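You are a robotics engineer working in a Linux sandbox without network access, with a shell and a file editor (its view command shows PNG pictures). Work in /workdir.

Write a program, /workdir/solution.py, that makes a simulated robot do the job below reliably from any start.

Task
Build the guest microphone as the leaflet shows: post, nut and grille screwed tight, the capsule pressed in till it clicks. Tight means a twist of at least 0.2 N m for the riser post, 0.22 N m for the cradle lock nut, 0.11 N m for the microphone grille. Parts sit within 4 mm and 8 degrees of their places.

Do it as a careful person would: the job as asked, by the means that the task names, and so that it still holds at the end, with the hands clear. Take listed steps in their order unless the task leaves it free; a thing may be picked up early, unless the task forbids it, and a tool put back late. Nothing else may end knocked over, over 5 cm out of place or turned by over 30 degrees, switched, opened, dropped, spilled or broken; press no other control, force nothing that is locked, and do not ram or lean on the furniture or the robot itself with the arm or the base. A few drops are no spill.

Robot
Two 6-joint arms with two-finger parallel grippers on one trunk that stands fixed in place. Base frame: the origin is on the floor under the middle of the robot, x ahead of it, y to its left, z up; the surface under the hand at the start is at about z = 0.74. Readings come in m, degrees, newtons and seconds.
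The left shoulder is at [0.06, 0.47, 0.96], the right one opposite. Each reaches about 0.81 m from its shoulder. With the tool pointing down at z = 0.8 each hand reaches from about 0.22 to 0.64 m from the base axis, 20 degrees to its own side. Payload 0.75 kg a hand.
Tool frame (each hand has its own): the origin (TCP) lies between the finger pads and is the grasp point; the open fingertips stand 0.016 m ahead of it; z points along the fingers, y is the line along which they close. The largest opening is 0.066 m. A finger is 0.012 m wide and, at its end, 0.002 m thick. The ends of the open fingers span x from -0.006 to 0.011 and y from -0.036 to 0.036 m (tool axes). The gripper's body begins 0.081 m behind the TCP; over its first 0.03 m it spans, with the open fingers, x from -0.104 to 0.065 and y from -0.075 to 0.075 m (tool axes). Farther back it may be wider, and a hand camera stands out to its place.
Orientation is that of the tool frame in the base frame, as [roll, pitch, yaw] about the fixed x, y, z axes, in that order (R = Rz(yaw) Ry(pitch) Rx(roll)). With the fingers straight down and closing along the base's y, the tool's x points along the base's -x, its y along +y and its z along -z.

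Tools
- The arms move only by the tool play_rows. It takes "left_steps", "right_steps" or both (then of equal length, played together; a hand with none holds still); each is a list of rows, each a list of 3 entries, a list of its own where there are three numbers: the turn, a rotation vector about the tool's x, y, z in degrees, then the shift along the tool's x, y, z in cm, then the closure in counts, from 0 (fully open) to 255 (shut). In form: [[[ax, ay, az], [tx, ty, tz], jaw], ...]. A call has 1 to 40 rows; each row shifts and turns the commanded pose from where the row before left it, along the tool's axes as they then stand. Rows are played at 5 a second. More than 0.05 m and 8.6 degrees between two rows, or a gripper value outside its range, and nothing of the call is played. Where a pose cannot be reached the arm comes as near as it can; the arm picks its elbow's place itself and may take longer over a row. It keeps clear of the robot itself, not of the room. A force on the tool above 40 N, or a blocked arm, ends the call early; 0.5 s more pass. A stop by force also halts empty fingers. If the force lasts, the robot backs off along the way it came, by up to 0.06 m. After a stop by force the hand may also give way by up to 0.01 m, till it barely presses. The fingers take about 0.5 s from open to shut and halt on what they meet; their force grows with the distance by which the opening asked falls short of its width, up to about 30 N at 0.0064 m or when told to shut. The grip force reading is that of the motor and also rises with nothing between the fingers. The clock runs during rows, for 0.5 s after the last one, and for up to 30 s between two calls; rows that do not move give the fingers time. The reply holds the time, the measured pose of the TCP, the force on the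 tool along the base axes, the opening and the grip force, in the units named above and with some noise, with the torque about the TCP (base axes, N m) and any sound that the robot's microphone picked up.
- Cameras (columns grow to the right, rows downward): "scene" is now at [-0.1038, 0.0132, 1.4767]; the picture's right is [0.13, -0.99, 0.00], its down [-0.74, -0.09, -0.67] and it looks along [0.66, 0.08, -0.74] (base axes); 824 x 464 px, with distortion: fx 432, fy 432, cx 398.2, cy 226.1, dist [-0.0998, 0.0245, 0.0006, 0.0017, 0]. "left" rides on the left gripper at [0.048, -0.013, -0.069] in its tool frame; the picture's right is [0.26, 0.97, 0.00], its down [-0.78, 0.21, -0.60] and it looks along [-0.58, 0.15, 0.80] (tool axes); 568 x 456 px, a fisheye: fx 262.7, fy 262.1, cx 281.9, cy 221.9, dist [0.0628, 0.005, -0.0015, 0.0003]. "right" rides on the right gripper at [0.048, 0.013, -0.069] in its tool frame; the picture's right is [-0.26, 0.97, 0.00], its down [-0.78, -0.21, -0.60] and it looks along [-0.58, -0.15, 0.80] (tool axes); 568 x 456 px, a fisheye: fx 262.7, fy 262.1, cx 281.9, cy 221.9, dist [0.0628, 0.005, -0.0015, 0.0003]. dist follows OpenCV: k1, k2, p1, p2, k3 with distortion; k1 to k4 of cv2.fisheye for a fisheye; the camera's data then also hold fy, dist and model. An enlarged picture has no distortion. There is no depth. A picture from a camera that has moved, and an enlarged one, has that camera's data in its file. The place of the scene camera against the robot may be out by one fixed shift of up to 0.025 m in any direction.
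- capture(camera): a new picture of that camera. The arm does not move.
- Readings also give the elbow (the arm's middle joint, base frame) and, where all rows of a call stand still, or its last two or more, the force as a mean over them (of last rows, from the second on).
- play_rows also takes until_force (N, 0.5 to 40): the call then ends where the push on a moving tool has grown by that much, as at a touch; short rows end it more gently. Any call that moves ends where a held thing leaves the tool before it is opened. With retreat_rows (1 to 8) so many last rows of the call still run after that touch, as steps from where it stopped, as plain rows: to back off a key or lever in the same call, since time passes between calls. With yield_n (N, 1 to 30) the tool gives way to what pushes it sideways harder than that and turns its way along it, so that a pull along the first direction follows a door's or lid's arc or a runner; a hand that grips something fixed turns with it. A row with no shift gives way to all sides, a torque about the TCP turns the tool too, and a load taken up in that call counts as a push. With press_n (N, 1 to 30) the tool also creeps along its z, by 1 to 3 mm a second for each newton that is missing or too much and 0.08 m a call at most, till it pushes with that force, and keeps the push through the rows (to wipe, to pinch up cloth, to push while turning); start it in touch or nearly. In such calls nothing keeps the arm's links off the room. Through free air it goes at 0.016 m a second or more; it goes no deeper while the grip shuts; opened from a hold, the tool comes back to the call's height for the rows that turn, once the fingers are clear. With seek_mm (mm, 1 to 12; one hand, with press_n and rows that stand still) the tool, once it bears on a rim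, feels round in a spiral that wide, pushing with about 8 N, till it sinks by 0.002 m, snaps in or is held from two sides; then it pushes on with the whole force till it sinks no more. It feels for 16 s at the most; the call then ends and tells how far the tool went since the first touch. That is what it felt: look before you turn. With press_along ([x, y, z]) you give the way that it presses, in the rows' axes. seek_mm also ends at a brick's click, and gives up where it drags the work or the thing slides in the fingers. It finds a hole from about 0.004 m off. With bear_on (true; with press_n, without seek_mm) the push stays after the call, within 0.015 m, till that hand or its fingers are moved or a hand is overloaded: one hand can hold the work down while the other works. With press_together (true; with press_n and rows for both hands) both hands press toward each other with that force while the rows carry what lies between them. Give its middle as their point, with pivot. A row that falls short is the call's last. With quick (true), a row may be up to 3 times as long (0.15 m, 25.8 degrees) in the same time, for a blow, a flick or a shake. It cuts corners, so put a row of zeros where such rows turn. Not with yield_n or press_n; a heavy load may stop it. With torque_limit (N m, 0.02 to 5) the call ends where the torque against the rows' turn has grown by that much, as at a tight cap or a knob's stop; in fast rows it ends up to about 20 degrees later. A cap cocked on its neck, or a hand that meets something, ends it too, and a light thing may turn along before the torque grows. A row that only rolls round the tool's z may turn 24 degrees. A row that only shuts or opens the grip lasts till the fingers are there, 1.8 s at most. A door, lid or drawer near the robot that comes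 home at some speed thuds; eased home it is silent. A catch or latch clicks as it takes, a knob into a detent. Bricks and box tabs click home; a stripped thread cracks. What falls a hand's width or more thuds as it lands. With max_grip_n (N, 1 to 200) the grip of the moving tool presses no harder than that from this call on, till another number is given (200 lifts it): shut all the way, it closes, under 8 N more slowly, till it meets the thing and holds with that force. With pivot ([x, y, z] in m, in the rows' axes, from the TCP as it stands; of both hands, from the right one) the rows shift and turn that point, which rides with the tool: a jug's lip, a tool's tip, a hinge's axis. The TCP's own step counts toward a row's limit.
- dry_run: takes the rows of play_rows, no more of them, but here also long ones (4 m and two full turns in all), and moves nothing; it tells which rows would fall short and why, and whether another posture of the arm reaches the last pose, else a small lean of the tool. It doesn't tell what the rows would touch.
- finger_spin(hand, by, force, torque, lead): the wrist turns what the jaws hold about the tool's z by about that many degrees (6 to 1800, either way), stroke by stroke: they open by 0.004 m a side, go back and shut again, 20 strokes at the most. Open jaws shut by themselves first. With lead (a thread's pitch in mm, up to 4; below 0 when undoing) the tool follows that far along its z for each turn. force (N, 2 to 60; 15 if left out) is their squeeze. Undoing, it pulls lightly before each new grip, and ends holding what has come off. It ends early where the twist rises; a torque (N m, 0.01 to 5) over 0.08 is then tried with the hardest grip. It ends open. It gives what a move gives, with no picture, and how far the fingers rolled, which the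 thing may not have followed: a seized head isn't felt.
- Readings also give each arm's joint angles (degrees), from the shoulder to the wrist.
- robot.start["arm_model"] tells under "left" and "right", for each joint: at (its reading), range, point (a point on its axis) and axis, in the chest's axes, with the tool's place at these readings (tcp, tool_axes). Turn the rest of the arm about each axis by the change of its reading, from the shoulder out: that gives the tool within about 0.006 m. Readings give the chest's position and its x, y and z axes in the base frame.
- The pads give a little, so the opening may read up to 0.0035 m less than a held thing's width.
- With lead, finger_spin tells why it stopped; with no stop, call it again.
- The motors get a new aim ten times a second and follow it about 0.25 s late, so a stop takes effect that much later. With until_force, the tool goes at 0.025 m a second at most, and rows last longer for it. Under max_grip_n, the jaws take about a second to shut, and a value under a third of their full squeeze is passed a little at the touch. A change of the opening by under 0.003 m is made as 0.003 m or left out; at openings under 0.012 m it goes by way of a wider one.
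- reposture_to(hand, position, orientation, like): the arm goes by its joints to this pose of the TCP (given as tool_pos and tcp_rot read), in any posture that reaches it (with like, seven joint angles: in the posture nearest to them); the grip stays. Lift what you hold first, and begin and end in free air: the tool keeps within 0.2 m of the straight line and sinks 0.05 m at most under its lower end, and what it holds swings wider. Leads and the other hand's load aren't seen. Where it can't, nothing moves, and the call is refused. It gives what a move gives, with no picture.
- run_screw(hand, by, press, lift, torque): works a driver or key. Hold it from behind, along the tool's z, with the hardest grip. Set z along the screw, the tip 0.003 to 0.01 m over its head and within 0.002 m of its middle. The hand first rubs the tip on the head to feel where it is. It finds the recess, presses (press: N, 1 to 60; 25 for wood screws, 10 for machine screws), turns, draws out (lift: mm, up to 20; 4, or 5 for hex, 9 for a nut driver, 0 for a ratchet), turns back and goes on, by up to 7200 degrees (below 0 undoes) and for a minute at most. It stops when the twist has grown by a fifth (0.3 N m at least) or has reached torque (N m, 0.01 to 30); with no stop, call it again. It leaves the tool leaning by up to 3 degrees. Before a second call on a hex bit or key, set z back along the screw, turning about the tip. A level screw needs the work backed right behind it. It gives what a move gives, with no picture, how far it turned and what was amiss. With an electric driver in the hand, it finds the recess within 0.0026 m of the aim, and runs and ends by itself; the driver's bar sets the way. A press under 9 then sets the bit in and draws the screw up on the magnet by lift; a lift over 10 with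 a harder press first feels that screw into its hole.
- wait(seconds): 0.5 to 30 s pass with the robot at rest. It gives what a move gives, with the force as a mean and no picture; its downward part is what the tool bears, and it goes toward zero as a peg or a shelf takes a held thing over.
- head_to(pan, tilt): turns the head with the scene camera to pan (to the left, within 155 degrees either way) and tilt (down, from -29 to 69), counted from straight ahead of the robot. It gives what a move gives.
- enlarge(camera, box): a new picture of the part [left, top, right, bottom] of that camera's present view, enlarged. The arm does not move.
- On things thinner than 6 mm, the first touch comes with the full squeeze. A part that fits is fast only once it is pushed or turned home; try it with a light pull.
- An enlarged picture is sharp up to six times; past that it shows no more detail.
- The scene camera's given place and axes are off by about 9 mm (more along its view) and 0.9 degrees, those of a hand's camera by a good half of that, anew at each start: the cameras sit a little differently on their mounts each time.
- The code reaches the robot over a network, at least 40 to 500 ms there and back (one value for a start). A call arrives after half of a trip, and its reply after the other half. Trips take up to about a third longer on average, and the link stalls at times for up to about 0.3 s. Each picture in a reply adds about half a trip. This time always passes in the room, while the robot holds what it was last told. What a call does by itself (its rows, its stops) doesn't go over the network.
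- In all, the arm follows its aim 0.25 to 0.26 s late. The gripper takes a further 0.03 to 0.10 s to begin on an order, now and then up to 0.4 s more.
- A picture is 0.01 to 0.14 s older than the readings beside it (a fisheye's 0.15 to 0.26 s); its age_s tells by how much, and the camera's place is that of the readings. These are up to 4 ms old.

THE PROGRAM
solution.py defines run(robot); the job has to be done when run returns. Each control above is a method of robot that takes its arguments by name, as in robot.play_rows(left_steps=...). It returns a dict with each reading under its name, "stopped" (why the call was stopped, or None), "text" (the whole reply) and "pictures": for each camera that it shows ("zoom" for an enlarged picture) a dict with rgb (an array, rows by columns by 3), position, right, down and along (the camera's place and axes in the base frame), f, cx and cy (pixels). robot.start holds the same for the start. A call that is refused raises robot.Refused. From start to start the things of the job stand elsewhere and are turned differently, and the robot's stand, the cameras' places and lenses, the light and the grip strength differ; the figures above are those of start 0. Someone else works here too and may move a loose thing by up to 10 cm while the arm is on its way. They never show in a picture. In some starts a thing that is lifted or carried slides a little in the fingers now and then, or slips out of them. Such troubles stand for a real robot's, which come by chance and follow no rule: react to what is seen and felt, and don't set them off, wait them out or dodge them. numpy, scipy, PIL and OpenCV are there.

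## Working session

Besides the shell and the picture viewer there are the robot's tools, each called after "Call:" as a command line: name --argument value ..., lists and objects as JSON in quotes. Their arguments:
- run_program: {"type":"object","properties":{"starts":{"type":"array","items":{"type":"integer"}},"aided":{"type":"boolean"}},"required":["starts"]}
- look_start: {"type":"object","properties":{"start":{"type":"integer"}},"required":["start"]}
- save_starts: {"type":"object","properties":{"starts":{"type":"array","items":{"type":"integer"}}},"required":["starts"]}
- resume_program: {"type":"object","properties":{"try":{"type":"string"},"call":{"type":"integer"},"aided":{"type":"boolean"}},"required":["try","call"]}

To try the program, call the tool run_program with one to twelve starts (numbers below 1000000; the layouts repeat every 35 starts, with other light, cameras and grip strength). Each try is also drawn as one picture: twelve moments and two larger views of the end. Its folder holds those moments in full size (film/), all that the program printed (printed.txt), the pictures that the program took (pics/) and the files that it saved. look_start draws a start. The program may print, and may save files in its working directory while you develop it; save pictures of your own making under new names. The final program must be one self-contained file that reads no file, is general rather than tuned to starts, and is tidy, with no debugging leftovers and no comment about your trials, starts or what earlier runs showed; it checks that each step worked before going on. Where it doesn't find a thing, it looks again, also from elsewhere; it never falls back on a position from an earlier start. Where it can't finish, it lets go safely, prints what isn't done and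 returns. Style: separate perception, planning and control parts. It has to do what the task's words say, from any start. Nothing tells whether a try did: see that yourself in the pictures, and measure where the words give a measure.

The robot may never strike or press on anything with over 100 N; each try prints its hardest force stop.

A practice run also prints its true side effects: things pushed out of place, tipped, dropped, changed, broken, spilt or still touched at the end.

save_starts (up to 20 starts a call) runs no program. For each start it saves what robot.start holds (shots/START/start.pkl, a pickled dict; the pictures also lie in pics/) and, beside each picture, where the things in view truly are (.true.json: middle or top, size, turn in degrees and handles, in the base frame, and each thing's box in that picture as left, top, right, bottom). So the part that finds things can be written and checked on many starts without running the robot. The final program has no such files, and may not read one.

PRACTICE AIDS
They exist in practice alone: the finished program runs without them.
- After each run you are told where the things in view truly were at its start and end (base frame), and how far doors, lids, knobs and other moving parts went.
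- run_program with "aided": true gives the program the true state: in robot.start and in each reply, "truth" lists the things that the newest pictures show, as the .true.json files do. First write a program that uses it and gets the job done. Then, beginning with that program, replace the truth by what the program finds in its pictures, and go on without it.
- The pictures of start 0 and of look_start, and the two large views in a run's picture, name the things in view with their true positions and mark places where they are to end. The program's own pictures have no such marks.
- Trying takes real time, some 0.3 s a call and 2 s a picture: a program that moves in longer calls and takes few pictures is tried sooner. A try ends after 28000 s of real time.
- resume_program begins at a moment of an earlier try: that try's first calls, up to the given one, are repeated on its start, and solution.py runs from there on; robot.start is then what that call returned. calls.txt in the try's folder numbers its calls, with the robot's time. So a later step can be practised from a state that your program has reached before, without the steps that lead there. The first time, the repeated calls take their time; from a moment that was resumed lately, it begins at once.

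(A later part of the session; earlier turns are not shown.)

```bash
cd /workdir; ls; ls dev dev/src; wc -l dev/src/*.py dev/*.py; ls runs/014_start1 runs/014_start1/pics
```

```text
dev
pics
runs
shots
solution.py
start0
dev:
P.json
__pycache__
ba0.py
ba1.py
ba_005_start1.pkl
ba_005_start19.pkl
ba_005_start4.pkl
ba_006_start1.pkl
ba_006_start18.pkl
ba_006_start2.pkl
dv.py
err.pkl
err.py
err2.py
ex.py
hx.py
shapes0.py
show1.py
src
t1.py
t2.py
t3.py
t4.py
t5.py
t6.py
t7.py
v
xl.py

dev/src:
a_head.py
b_geometry.py
c_models.py
d_vision.py
e_calibration.py
g_sight.py
h_paths.py
i_grasps.py
k_arm.py
   20 dev/src/a_head.py
  264 dev/src/b_geometry.py
  214 dev/src/c_models.py
  227 dev/src/d_vision.py
   96 dev/src/e_calibration.py
   90 dev/src/g_sight.py
   71 dev/src/h_paths.py
  141 dev/src/i_grasps.py
  131 dev/src/k_arm.py
   53 dev/ba0.py
   87 dev/ba1.py
   28 dev/dv.py
   21 dev/err.py
   23 dev/err2.py
   72 dev/ex.py
   66 dev/hx.py
   46 dev/shapes0.py
   17 dev/show1.py
   20 dev/t1.py
   23 dev/t2.py
   22 dev/t3.py
   18 dev/t4.py
    8 dev/t5.py
   10 dev/t6.py
   11 dev/t7.py
   75 dev/xl.py
 1854 total
runs/014_start1:
calls.txt
ck_164_218.8.pkl
ck_189_262.9.pkl
dbg.txt
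film
film.png
o001_prewasher.jpg
o002_heldwasher.jpg
o003_hoverwasher.jpg
o004_after.jpg
o005_prepost.jpg
o006_heldpost.jpg
o007_hoverpost.jpg
o008_after.jpg
o009_prepost.jpg
pics
printed.txt
solution.py

runs/014_start1/pics:
157_left.json
157_left.png
164_left.json
164_left.png
169_left.json
169_left.png
193_left.json
193_left.png
198_left.json
198_left.png
206_left.json
206_left.png
210_left.json
210_left.png
221_left.json
221_left.png
224_left.json
224_left.png
```

```bash
cd /workdir; cat dev/src/a_head.py dev/src/b_geometry.py dev/src/c_models.py
```

```text
"""Builds the guest microphone with two arms and three cameras.

The file has five parts: geometry, the models of the parts and of the robot,
perception, planning and control. The job itself comes last.

Lengths are in metres and angles in degrees, save the drawings of the parts,
which are in millimetres. The frame of all world poses is the base frame as
pinned to the parts board, whose top is the plane z = BOARD_Z.
"""
import heapq
import itertools
from functools import cache, cached_property

import cv2
import numpy as np
from scipy.spatial import ConvexHull, cKDTree
from scipy.spatial.transform import Rotation

cv2.setNumThreads(1)


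# =============================================================================
# Geometry
# =============================================================================

MM = 0.001
UP = np.array([0.0, 0.0, 1.0])


def unit(v):
    return v / (np.linalg.norm(v, axis=-1, keepdims=True) + 1e-12)


def rot_z(angle):
    c, s = np.cos(np.radians(angle)), np.sin(np.radians(angle))
    return np.array([[c, -s, 0], [s, c, 0], [0, 0, 1.0]])


def rot_y(angle):
    c, s = np.cos(np.radians(angle)), np.sin(np.radians(angle))
    return np.array([[c, 0, s], [0, 1.0, 0], [-s, 0, c]])


def rot_vec(degrees):
    return cv2.Rodrigues(np.radians(np.asarray(degrees, float)))[0]


def vec_of(rotation):
    return Rotation.from_matrix(rotation).as_rotvec(degrees=True)


def rot_between(a, b):
    """The smallest rotation that takes the direction a to the direction b."""
    return rot_vec(unit(np.cross(a, b)) * angle_between(a, b))


def angle_between(a, b):
    return np.degrees(np.arctan2(np.linalg.norm(np.cross(a, b)), np.dot(a, b)))


def azimuth(v):
    return np.degrees(np.arctan2(v[1], v[0]))


def wrap(angle, period=360.0):
    return (angle + period / 2) % period - period / 2


def make_pose(place=(0, 0, 0), rotation=None):
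    pose = np.eye(4)
    pose[:3, 3] = place
    if rotation is not None:
        pose[:3, :3] = rotation
    return pose


def inverse(pose):
    return make_pose(-pose[:3, :3].T @ pose[:3, 3], pose[:3, :3].T)


def apply(pose, points):
    return np.asarray(points) @ pose[:3, :3].T + pose[:3, 3]


def shifted(pose, by):
    return make_pose(pose[:3, 3] + by, pose[:3, :3])


def turned(pose, rotation, about):
    return make_pose(about + rotation @ (pose[:3, 3] - about), rotation @ pose[:3, :3])


def nudged(pose, twist):
    """The pose moved by a twist: a shift, then a turn about its origin, in world axes."""
    return make_pose(pose[:3, 3] + twist[:3], rot_vec(twist[3:]) @ pose[:3, :3])


def twist_between(a, b):
    return np.r_[b[:3, 3] - a[:3, 3], vec_of(b[:3, :3] @ a[:3, :3].T)]


def spread(shift, turn):
    """Standard deviations of a twist from those of its shift (mm) and turn (degrees)."""
    return np.r_[np.ones(3) * shift * MM, np.ones(3) * turn]


class Lathe:
    """A solid of revolution about a line parallel to z.

    The profile runs over the underside outward, up the flank and over the top
    inward, in rows of (radius, height, crease). A crease counts as an edge even
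    where it is no silhouette.
    """

    def __init__(self, profile, at=(0, 0)):
        profile = np.array(profile, float)
        self.r, self.z, self.crease = profile[:, 0] * MM, profile[:, 1] * MM, profile[:, 2]
        self.origin = np.array([at[0], at[1], 0]) * MM
        self.dr, self.dz = np.diff(self.r), np.diff(self.z)
        self.length = np.hypot(self.dr, self.dz)
        self.nr, self.nz = self.dz / self.length, -self.dr / self.length

    def corners(self, count=12):
        phi = np.arange(count) * 2 * np.pi / count
        ring = np.c_[np.cos(phi), np.sin(phi), 0 * phi]
        return (self.r[:, None, None] * ring + self.z[:, None, None] * UP).reshape(-1, 3) + self.origin

    def surface(self, step):
        counts = np.ceil(self.length / step).astype(int)
        k, along = np.repeat(np.arange(len(counts)), counts), fractions(counts)
        along -= 0.5 / counts[k]
        r, z = self.r[k] + along * self.dr[k], self.z[k] + along * self.dz[k]
        counts = np.ceil(2 * np.pi * r / step + 0.1).astype(int)
        r, z, phi = np.repeat(r, counts), np.repeat(z, counts), 2 * np.pi * fractions(counts)
        return np.c_[r * np.cos(phi), r * np.sin(phi), z] + self.origin

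    def outline(self, eye, step):
        """Points, tangents, weights and small offsets into the open of the edges seen from eye."""
        eye = eye - self.origin
        away, facing = np.hypot(eye[0], eye[1]) + 1e-9, np.arctan2(eye[1], eye[0])
        level = self.nr * self.r[:-1] - self.nz * (eye[2] - self.z[:-1])

        counts = np.where(self.r[1:-1] > 0, np.ceil(2 * np.pi * self.r[1:-1] / step).clip(16, 200), 0).astype(int)
        k = np.repeat(np.arange(1, len(self.r) - 1), counts)
        phi = 2 * np.pi * fractions(counts)
        front = [self.nr[j] * away * np.cos(phi) > level[j] for j in (k - 1, k)]
        convex = self.dr[k - 1] * self.dz[k] >= self.dz[k - 1] * self.dr[k]
        weight = np.where(front[0] & front[1], self.crease[k], (front[0] != front[1]) & convex)
        rim = np.c_[self.r[k], self.z[k], phi, np.sign(self.nr[k - 1] + self.nr[k]), weight, 0 * k + 1, 0 * k, 0 * k]

        cosine = level / (self.nr * away + 1e-12)
        counts = np.where((abs(cosine) < 1) & (self.nr > 0), np.round(self.length / step + 0.3), 0).astype(int)
        k, along = np.repeat(np.arange(len(counts)), counts), fractions(counts)
        flanks = [np.c_[self.r[k] + along * self.dr[k], self.z[k] + along * self.dz[k], side * np.arccos(cosine[k]),
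                        0 * k + 1, 0 * k + 1, 0 * k, -self.nz[k], self.nr[k]] for side in (1, -1)]

        r, z, phi, out, weight, t_round, t_out, t_up = np.vstack([rim[rim[:, 4] > 0]] + flanks).T[:, :, None]
        radial = np.c_[np.cos(phi + facing), np.sin(phi + facing), 0 * phi]
        tangent = t_round * radial[:, [1, 0, 2]] * [-1, 1, 0] + t_out * radial + t_up * UP
        return self.origin + r * radial + z * UP, tangent, weight[:, 0], 0.25 * MM * out * radial

    def depth(self, eye, rays):
        """For each ray the share of its length at which it first meets the solid."""
        eye = eye - self.origin
        x, y, z = rays.T[:, :, None]
        flat = abs(self.dz) < 1e-7
        with np.errstate(all="ignore"):
            t = (self.z[:-1][flat] - eye[2]) / z
            r = np.hypot(eye[0] + t * x, eye[1] + t * y)
            hits = [np.where((r - self.r[:-1][flat]) * (r - self.r[1:][flat]) <= 0, t, np.inf)]
            slope, low, high = (self.dr[~flat] / self.dz[~flat]), self.z[:-1][~flat], self.z[1:][~flat]
            r = self.r[:-1][~flat] + slope * (eye[2] - low)
            a = x * x + y * y - (slope * z) ** 2
            b = eye[0] * x + eye[1] * y - r * slope * z
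            root = np.sqrt(b * b - a * (eye[0] ** 2 + eye[1] ** 2 - r * r))
            for t in ((-b - root) / a, (-b + root) / a):
                hits.append(np.where((eye[2] + t * z - low) * (eye[2] + t * z - high) <= 0, t, np.inf))
        hits = np.hstack(hits)
        return np.where(hits > 0, hits, np.inf).min(axis=1)


class Hull:
    """A convex solid given by its corners; its edges count with the given weight."""

    def __init__(self, corners, weight=1.0):
        self.points, self.weight = np.array(corners, float) * MM, weight
        hull = ConvexHull(self.points)
        self.planes, self.faces = np.unique(hull.equations.round(7), axis=0), self.points[hull.simplices]
        edges = [(*np.delete(face, j), i, other) for i, face in enumerate(hull.simplices)
                 for j, other in enumerate(hull.neighbors[i])
                 if other > i and hull.equations[i, :3] @ hull.equations[other, :3] < 0.99]
        edges = np.array(edges)
        self.ends, self.sides = self.points[edges[:, :2]], hull.equations[edges[:, 2:]]

    def corners(self):
        return self.points

    def surface(self, step):
        count = int(np.ceil(np.ptp(self.points, axis=0).max() / step))
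        shares = [(i, j, count - i - j) for i in range(count + 1) for j in range(count + 1 - i)]
        points = (np.array(shares) @ self.faces).reshape(-1, 3) / count
        return points[np.unique(np.round(points / step * 1.5), axis=0, return_index=True)[1]]

    def outline(self, eye, step):
        ends = self.ends[(self.sides @ np.r_[eye, 1] > 0).any(axis=1) & (self.weight > 0)]
        span = ends[:, 1] - ends[:, 0]
        counts = np.ceil(np.linalg.norm(span, axis=1) / step).clip(1, 200).astype(int)
        k = np.repeat(np.arange(len(counts)), counts)
        points = ends[k, 0] + fractions(counts)[:, None] * span[k]
        return points, unit(span[k]), np.full(len(k), self.weight), 0 * points

    def depth(self, eye, rays):
        rate = rays @ self.planes[:, :3].T
        with np.errstate(all="ignore"):
            t = -(self.planes @ np.r_[eye, 1] + 0.1 * MM) / rate
        enter = np.where(rate < 0, t, 0).max(axis=1).clip(0)
        return np.where(enter < np.where(rate >= 0, t, np.inf).min(axis=1), enter, np.inf)


def fractions(counts):
    """For each count n the middles of n equal pieces of 0..1, all in one array."""
    first = np.repeat(np.cumsum(counts) - counts, counts)
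    return (np.arange(counts.sum()) - first + 0.5) / np.repeat(counts, counts)


def block(x, y, z, weight=1.0):
    return Hull(list(itertools.product(x, y, z)), weight)


class Shape:
    """The solids of one rigid thing."""

    def __init__(self, *solids):
        self.solids = solids
        self.corners = np.vstack([solid.corners() for solid in solids])
        self.low, self.high = self.corners.min(axis=0), self.corners.max(axis=0)
        self.middle = (self.low + self.high) / 2
        self.radius = np.linalg.norm(self.corners - self.middle, axis=1).max()

    @cached_property
    def cloud(self):
        return np.vstack([solid.surface(max(4 * MM, self.radius / 14)) for solid in self.solids])

    @cached_property
    def planes(self):
        """The faces of convex solids that enclose the shape, and where those of each solid begin."""
        hulls = [solid if isinstance(solid, Hull) else Hull(solid.corners(8) * 1.04 / MM) for solid in self.solids]
        return np.vstack([hull.planes for hull in hulls]), np.cumsum([0] + [len(hull.planes) for hull in hulls[:-1]])

    def distance(self, points):
        """A lower bound of each point's distance from the shape, below zero inside it."""
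        planes, firsts = self.planes
        return np.maximum.reduceat(points @ planes[:, :3].T + planes[:, 3], firsts, axis=1).min(axis=1)

    def depth(self, eye, rays):
        offset = self.middle - eye
        near = (unit(rays) @ offset) ** 2 > offset @ offset - (1.05 * self.radius) ** 2
        depth = np.full(len(rays), np.inf)
        if near.any():
            depth[near] = np.min([solid.depth(eye, rays[near]) for solid in self.solids], axis=0)
        return depth


class Body:
    """A shape at a pose in the world. A camera's mount is a body without a shape."""

    def __init__(self, name, shape, pose):
        self.name, self.shape, self.pose = name, shape, pose

    @property
    def place(self):
        return self.pose[:3, 3]

    @property
    def axis(self):
        return self.pose[:3, 2]

    @property
    def middle(self):
        return apply(self.pose, self.shape.middle)

    def depth(self, eye, rays):
        return self.shape.depth(apply(inverse(self.pose), eye), rays @ self.pose[:3, :3])



# =============================================================================
# Models: the parts, the work place and the robot
# =============================================================================

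BOARD_Z, TABLE_Z = 0.75, 0.74


def tube(bore, radius, height, chamfer, at=(0, 0)):
    return Lathe([(bore, height / 2, 0), (bore, 0, 1), (radius - chamfer, 0, 0), (radius, chamfer, 0),
                  (radius, height - chamfer, 0), (radius - chamfer, height, 0), (bore, height, 1),
                  (bore, height / 2, 0)], at)


def bored_block(half, height, bore):
    return (block((-half, half), (-half, half), (0, height)),
            Lathe([(bore + 1, height, 0), (bore, height, 1), (bore, height - 5, 0)]))


SHAPES = {
    "board": Shape(block((-160, 160), (-400, 400), (-10, 0))),
    "foot": Shape(Lathe([(0, 0, 0), (72.5, 0, 0), (74.9, 2.5, 0), (74.9, 14.3, 0), (63.8, 21.1, 0.5), (3.8, 23.8, 1),
                         (3.8, 42.8, 0), (2.6, 44, 0), (0, 44, 0)])),
    "post socket": Shape(*bored_block(20.9, 16, 12)),
    "barrel socket": Shape(*bored_block(24.9, 30, 13.3)),
    "capsule socket": Shape(*bored_block(17.9, 16, 8.2)),
    "washer": Shape(tube(4.25, 16.85, 9, 0.5)),
    "post": Shape(Lathe([(0, 10, 0), (4.3, 10, 0), (4.3, 0, 1), (10.4, 0, 0), (11, 0.6, 0), (11, 55.4, 0),
                         (10.4, 56, 0), (3.7, 56, 1), (3.7, 80.2, 0), (2.9, 81, 0), (0, 81, 0)])),
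    "cradle": Shape(tube(4.15, 11.85, 11, 0.3), tube(16.95, 22.4, 18, 0.3, (56, 0)),
                    Lathe([(0, 0, 0), (20, 0, 0), (20, 8.9, 1), (0, 8.9, 0)], (-50, 0)),
                    block((8, 37), (-6.8, 6.8), (0, 8.9)), block((-35, -8), (-6.8, 6.8), (0, 8.9))),
    "nut": Shape(Lathe([(4, 6, 0), (4, 0, 1), (7.5, 0, 0), (7.5, 4.5, 0), (12.7, 4.5, 0), (12.7, 13, 1), (4, 13, 1),
                        (4, 6, 0)])),
    "bush": Shape(Lathe([(12.8, 12, 0), (12.8, 0, 1), (14.8, 0, 0), (15.4, 0.6, 0), (15.4, 16, 0), (20.8, 16, 0),
                         (21.4, 16.6, 0), (21.4, 24.4, 0), (20.8, 25, 0), (12.8, 25, 1), (12.8, 12, 0)])),
    "barrel": Shape(Lathe([(0, 0, 0), (11.1, 0, 0), (12.2, 1.1, 0), (12.2, 54, 0), (17.3, 54, 0), (18.35, 55, 0),
                           (18.35, 61, 0), (17.3, 62, 0), (15.85, 62, 0), (15.85, 107.2, 0), (14.7, 108.3, 0),
                           (12.8, 108.3, 1), (12.8, 118, 1), (7.4, 118, 1), (7.4, 108, 0), (0, 108, 0)])),
    "flag": Shape(*bored_block(24.9, 32, 16.6)),
    "ring": Shape(tube(16.35, 19.9, 11, 0.4)),
    "capsule": Shape(Lathe([(0, 0, 0), (6.7, 0, 0), (7.3, 0.6, 0), (7.3, 8.8, 0), (11.4, 8.8, 1), (11.4, 27.7, 0),
                            (10.1, 29, 0), (0, 29, 0)])),
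    "grille": Shape(Lathe([(0, 8, 0), (13, 8, 0), (13, 0, 1), (20.7, 0, 0), (20.7, 11.3, 0), (20.5, 11.5, 0),
                           (20.5, 36, 0), (19, 41, 0), (14, 45.7, 0), (0, 47.3, 0)])),
    "windscreen": Shape(Lathe([(0, 30, 0), (21, 30, 0), (21, 0, 1), (26, 0, 0), (28.9, 2.9, 0), (28.9, 34.3, 0),
                               (26, 43, 0), (19, 48.4, 0), (0, 51.6, 0)])),
}

# What is fixed to the board, and where it stands from the middle of the board's top (mm).
FIXTURES = {"board": (0, 0), "foot": (40, 0), "post socket": (70, 220), "barrel socket": (70, -220),
            "capsule socket": (-70, -330)}

# The hand frame has the tool's axes, with x = 0 in the middle of the fingertips.
HAND_IN_TOOL = np.array([3.1 * MM, 0, 0.7 * MM, 0, 0.3, 0])
FULL_GAP = 0.066


class Fingertip(Hull):
    """The wedge of a finger. Only the edges that start at its tip are real."""

    def __init__(self, corners):
        super().__init__(corners)
        real = (self.ends[:, :, 2] > 0).any(axis=1)
        self.ends, self.sides = self.ends[real], self.sides[real]


def finger(side):
    wedge = [(5, 0.1, 15.5), (5, 1, 15.5), (-5, 0.1, 15), (-5, 1, 15), (16, 5.8, -40), (16, 24.9, -38),
             (-29.1, 6.7, -56), (-25, 24, -38)]
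    root = [(x, y, z) for y in (8.5, 25)
            for x, z in ((14, -39), (22, -46), (25.5, -57), (22, -82), (-33, -82), (-33, -56))]
    return Shape(Fingertip(np.array(wedge) * [1, side, 1]), Hull(np.array(root) * [1, side, 1], 0))


FINGERS = {side: finger(side) for side in (1, -1)}


def palm(side):
    """The rail, the motor, the camera on its stalk and the housing opposite it."""
    rail = [(x, y * flip, z) for x, y in ((-32, 77), (20, 77), (30, 15)) for flip in (1, -1) for z in (-82, -106)]
    housing = [(x, y, z) for y in (-24, 24)
               for x, z in ((-30, -108), (-74, -100), (-116, -116), (-106, -148), (-30, -146))]
    camera = [(x, y - 13 * side, z) for y in (-12, 12) for x, z in ((25, -92), (36, -76), (52, -63), (65, -78), (54, -92))]
    return Shape(Hull(rail, 0), block((-32, 24), (-22, 22), (-225, -106), 0), Hull(housing, 0), Hull(camera, 0))


SIDES = {"left": 1, "right": -1}
PALMS = {hand: palm(side) for hand, side in SIDES.items()}
FOREARM = Shape(block((-45, 35), (-32, 32), (-110, 30), 0), block((-22, 22), (-22, 22), (-330, -110), 0))

UPPER_ARM, FOREARM_LENGTH, HAND_LENGTH = np.hypot(0.3, 0.06), 0.3, 0.1997
ELBOW_OFFSET = np.degrees(np.arctan2(0.06, 0.3))
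JOINT_LOW = np.array([-170, -100, 20, -165, 13, -165.0])
JOINT_HIGH = np.array([170, 68, 165, 165, 103, 165.0])


def shoulder(hand):
    return np.array([0.06, 0.47 * SIDES[hand], 0.96])


def links(hand, joints):
    """The poses of the forearm (at the wrist) and of the tool for the six joint angles."""
    waist, lift, elbow, roll, pitch, spin = joints
    forearm = rot_z(waist) @ rot_y(lift + elbow)
    wrist = shoulder(hand) + rot_z(waist) @ rot_y(lift + ELBOW_OFFSET)[:, 2] * UPPER_ARM + forearm[:, 2] * FOREARM_LENGTH
    forearm = forearm @ rot_z(roll)
    tool = forearm @ rot_y(pitch) @ rot_z(spin)
    return make_pose(wrist, forearm), make_pose(wrist + tool[:, 2] * HAND_LENGTH, tool)


def tool_pose(hand, joints):
    return links(hand, joints)[1]


def tool_joints(hand, pose):
    """The joint angles for a tool pose. Out of reach, the elbow comes out straight."""
    wrist = pose[:3, 3] - pose[:3, 2] * HAND_LENGTH - shoulder(hand)
    cosine = (wrist @ wrist - UPPER_ARM ** 2 - FOREARM_LENGTH ** 2) / (2 * UPPER_ARM * FOREARM_LENGTH)
    bend = np.arccos(min(max(cosine, -1), 1))
    lift = np.degrees(np.arctan2(np.hypot(wrist[0], wrist[1]), wrist[2]) - np.arctan2(
        FOREARM_LENGTH * np.sin(bend), UPPER_ARM + FOREARM_LENGTH * np.cos(bend))) - ELBOW_OFFSET
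    waist, elbow = azimuth(wrist), np.degrees(bend) + ELBOW_OFFSET
    rest = (rot_z(waist) @ rot_y(lift + elbow)).T @ pose[:3, :3]
    return np.array([waist, lift, elbow, azimuth(rest[:, 2]), angle_between(rest[:, 2], UP),
                     azimuth([-rest[2, 0], rest[2, 1]])])


def joint_margin(joints):
    return np.minimum(joints - JOINT_LOW, JOINT_HIGH - joints).min()


def leaning(place, heading, lean, roll=0.0):
    """A hand pose whose fingers lean from straight down toward a heading."""
    return make_pose(place, rot_z(heading) @ rot_y(180 - lean) @ rot_z(roll))


def finger_bodies(pose, gap):
    return [Body("finger", shape, pose @ make_pose([0, side * gap / 2, 0])) for side, shape in FINGERS.items()]


class World:
    """What stands where. The fixtures and the parts that are built in count as firm."""

    def __init__(self, board_place):
        self.bodies = {name: Body(name, SHAPES[name], make_pose(board_place + np.r_[at, 0] * MM))
                       for name, at in FIXTURES.items()}
        self.built = []

    def __getitem__(self, name):
        return self.bodies[name]

    def put(self, name, pose):
        self.bodies.setdefault(name, Body(name, SHAPES[name], pose)).pose = pose
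        return self.bodies[name]

    def others(self, *names):
        return [body for name, body in self.bodies.items() if name not in names]

    def firm(self):
        return [body for name, body in self.bodies.items() if name in FIXTURES or name in self.built]

    def loose(self):
        return [body for name, body in self.bodies.items() if name not in FIXTURES and name not in self.built]

    def ground(self, points, margin=0.0):
        """The height of the board or the table under each point."""
        board = self["board"]
        inside = (abs(points[..., :2] - board.place[:2]) < board.shape.high[:2] + margin).all(axis=-1)
        return np.where(inside, BOARD_Z, TABLE_Z)


class Grip:
    """Where the fingers may take a part: on the line through x (mm) along its axis, at some heights (mm).

    The first height is the best. headings are the ways that the hand may face
    about that line, by default all. A makeshift grip only serves to move the part.
    """

    def __init__(self, width, heights, x=0, headings=range(0, 360, 12), makeshift=False):
        self.width, self.heights, self.x = width * MM, np.array(heights) * MM, x * MM
        self.headings, self.makeshift = headings, makeshift


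GRIPS = {
    "washer": [Grip(33.7, (7, 9, 11))],
    "post": [Grip(22, (38, 46, 30)), Grip(22, (20, 9), makeshift=True), Grip(7.4, (66,), makeshift=True)],
    "cradle": [Grip(23.7, (8, 10.5), 0, (0, 180, 15, -15, 165, -165))],
    "nut": [Grip(25.4, (10, 12))],
    "bush": [Grip(42.8, (21.5,))],
    "barrel": [Grip(31.7, (88, 98, 76))],
    "flag": [Grip(49.8, (18, 25), 0, (0, 90, 180, 270))],
    "ring": [Grip(39.8, (8, 10.5))],
    "capsule": [Grip(22.8, (21, 24))],
    "grille": [Grip(41, (22, 30))],
    "windscreen": [Grip(57.8, (24, 31))],
}
GRIP_POINT = np.array([0, 0, 10 * MM])


@cache
def resting_poses(name):
    """The poses in which a part rests on the plane z = 0, the upright one first."""
    shape = SHAPES[name]
    section = np.unique(shape.corners[:, 1:].round(5), axis=0)
    hull, poses = ConvexHull(section), []
    for (first, last), (y, z, offset) in zip(hull.simplices, hull.equations):
        along = (section[[first, last]] - shape.middle[1:]) @ [-z, y]
        if y > -1e-6 and along.min() < -MM < MM < along.max() and np.ptp(along) > 5.5 * MM:
            tip = rot_y(angle_between([0, y, z], -UP)) @ rot_z(-90 if y > 1e-6 else 0)
            middle = tip @ shape.middle
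            poses.append(make_pose([-middle[0], -middle[1], -offset], tip))
    return sorted(poses, key=lambda pose: -pose[2, 2])
```

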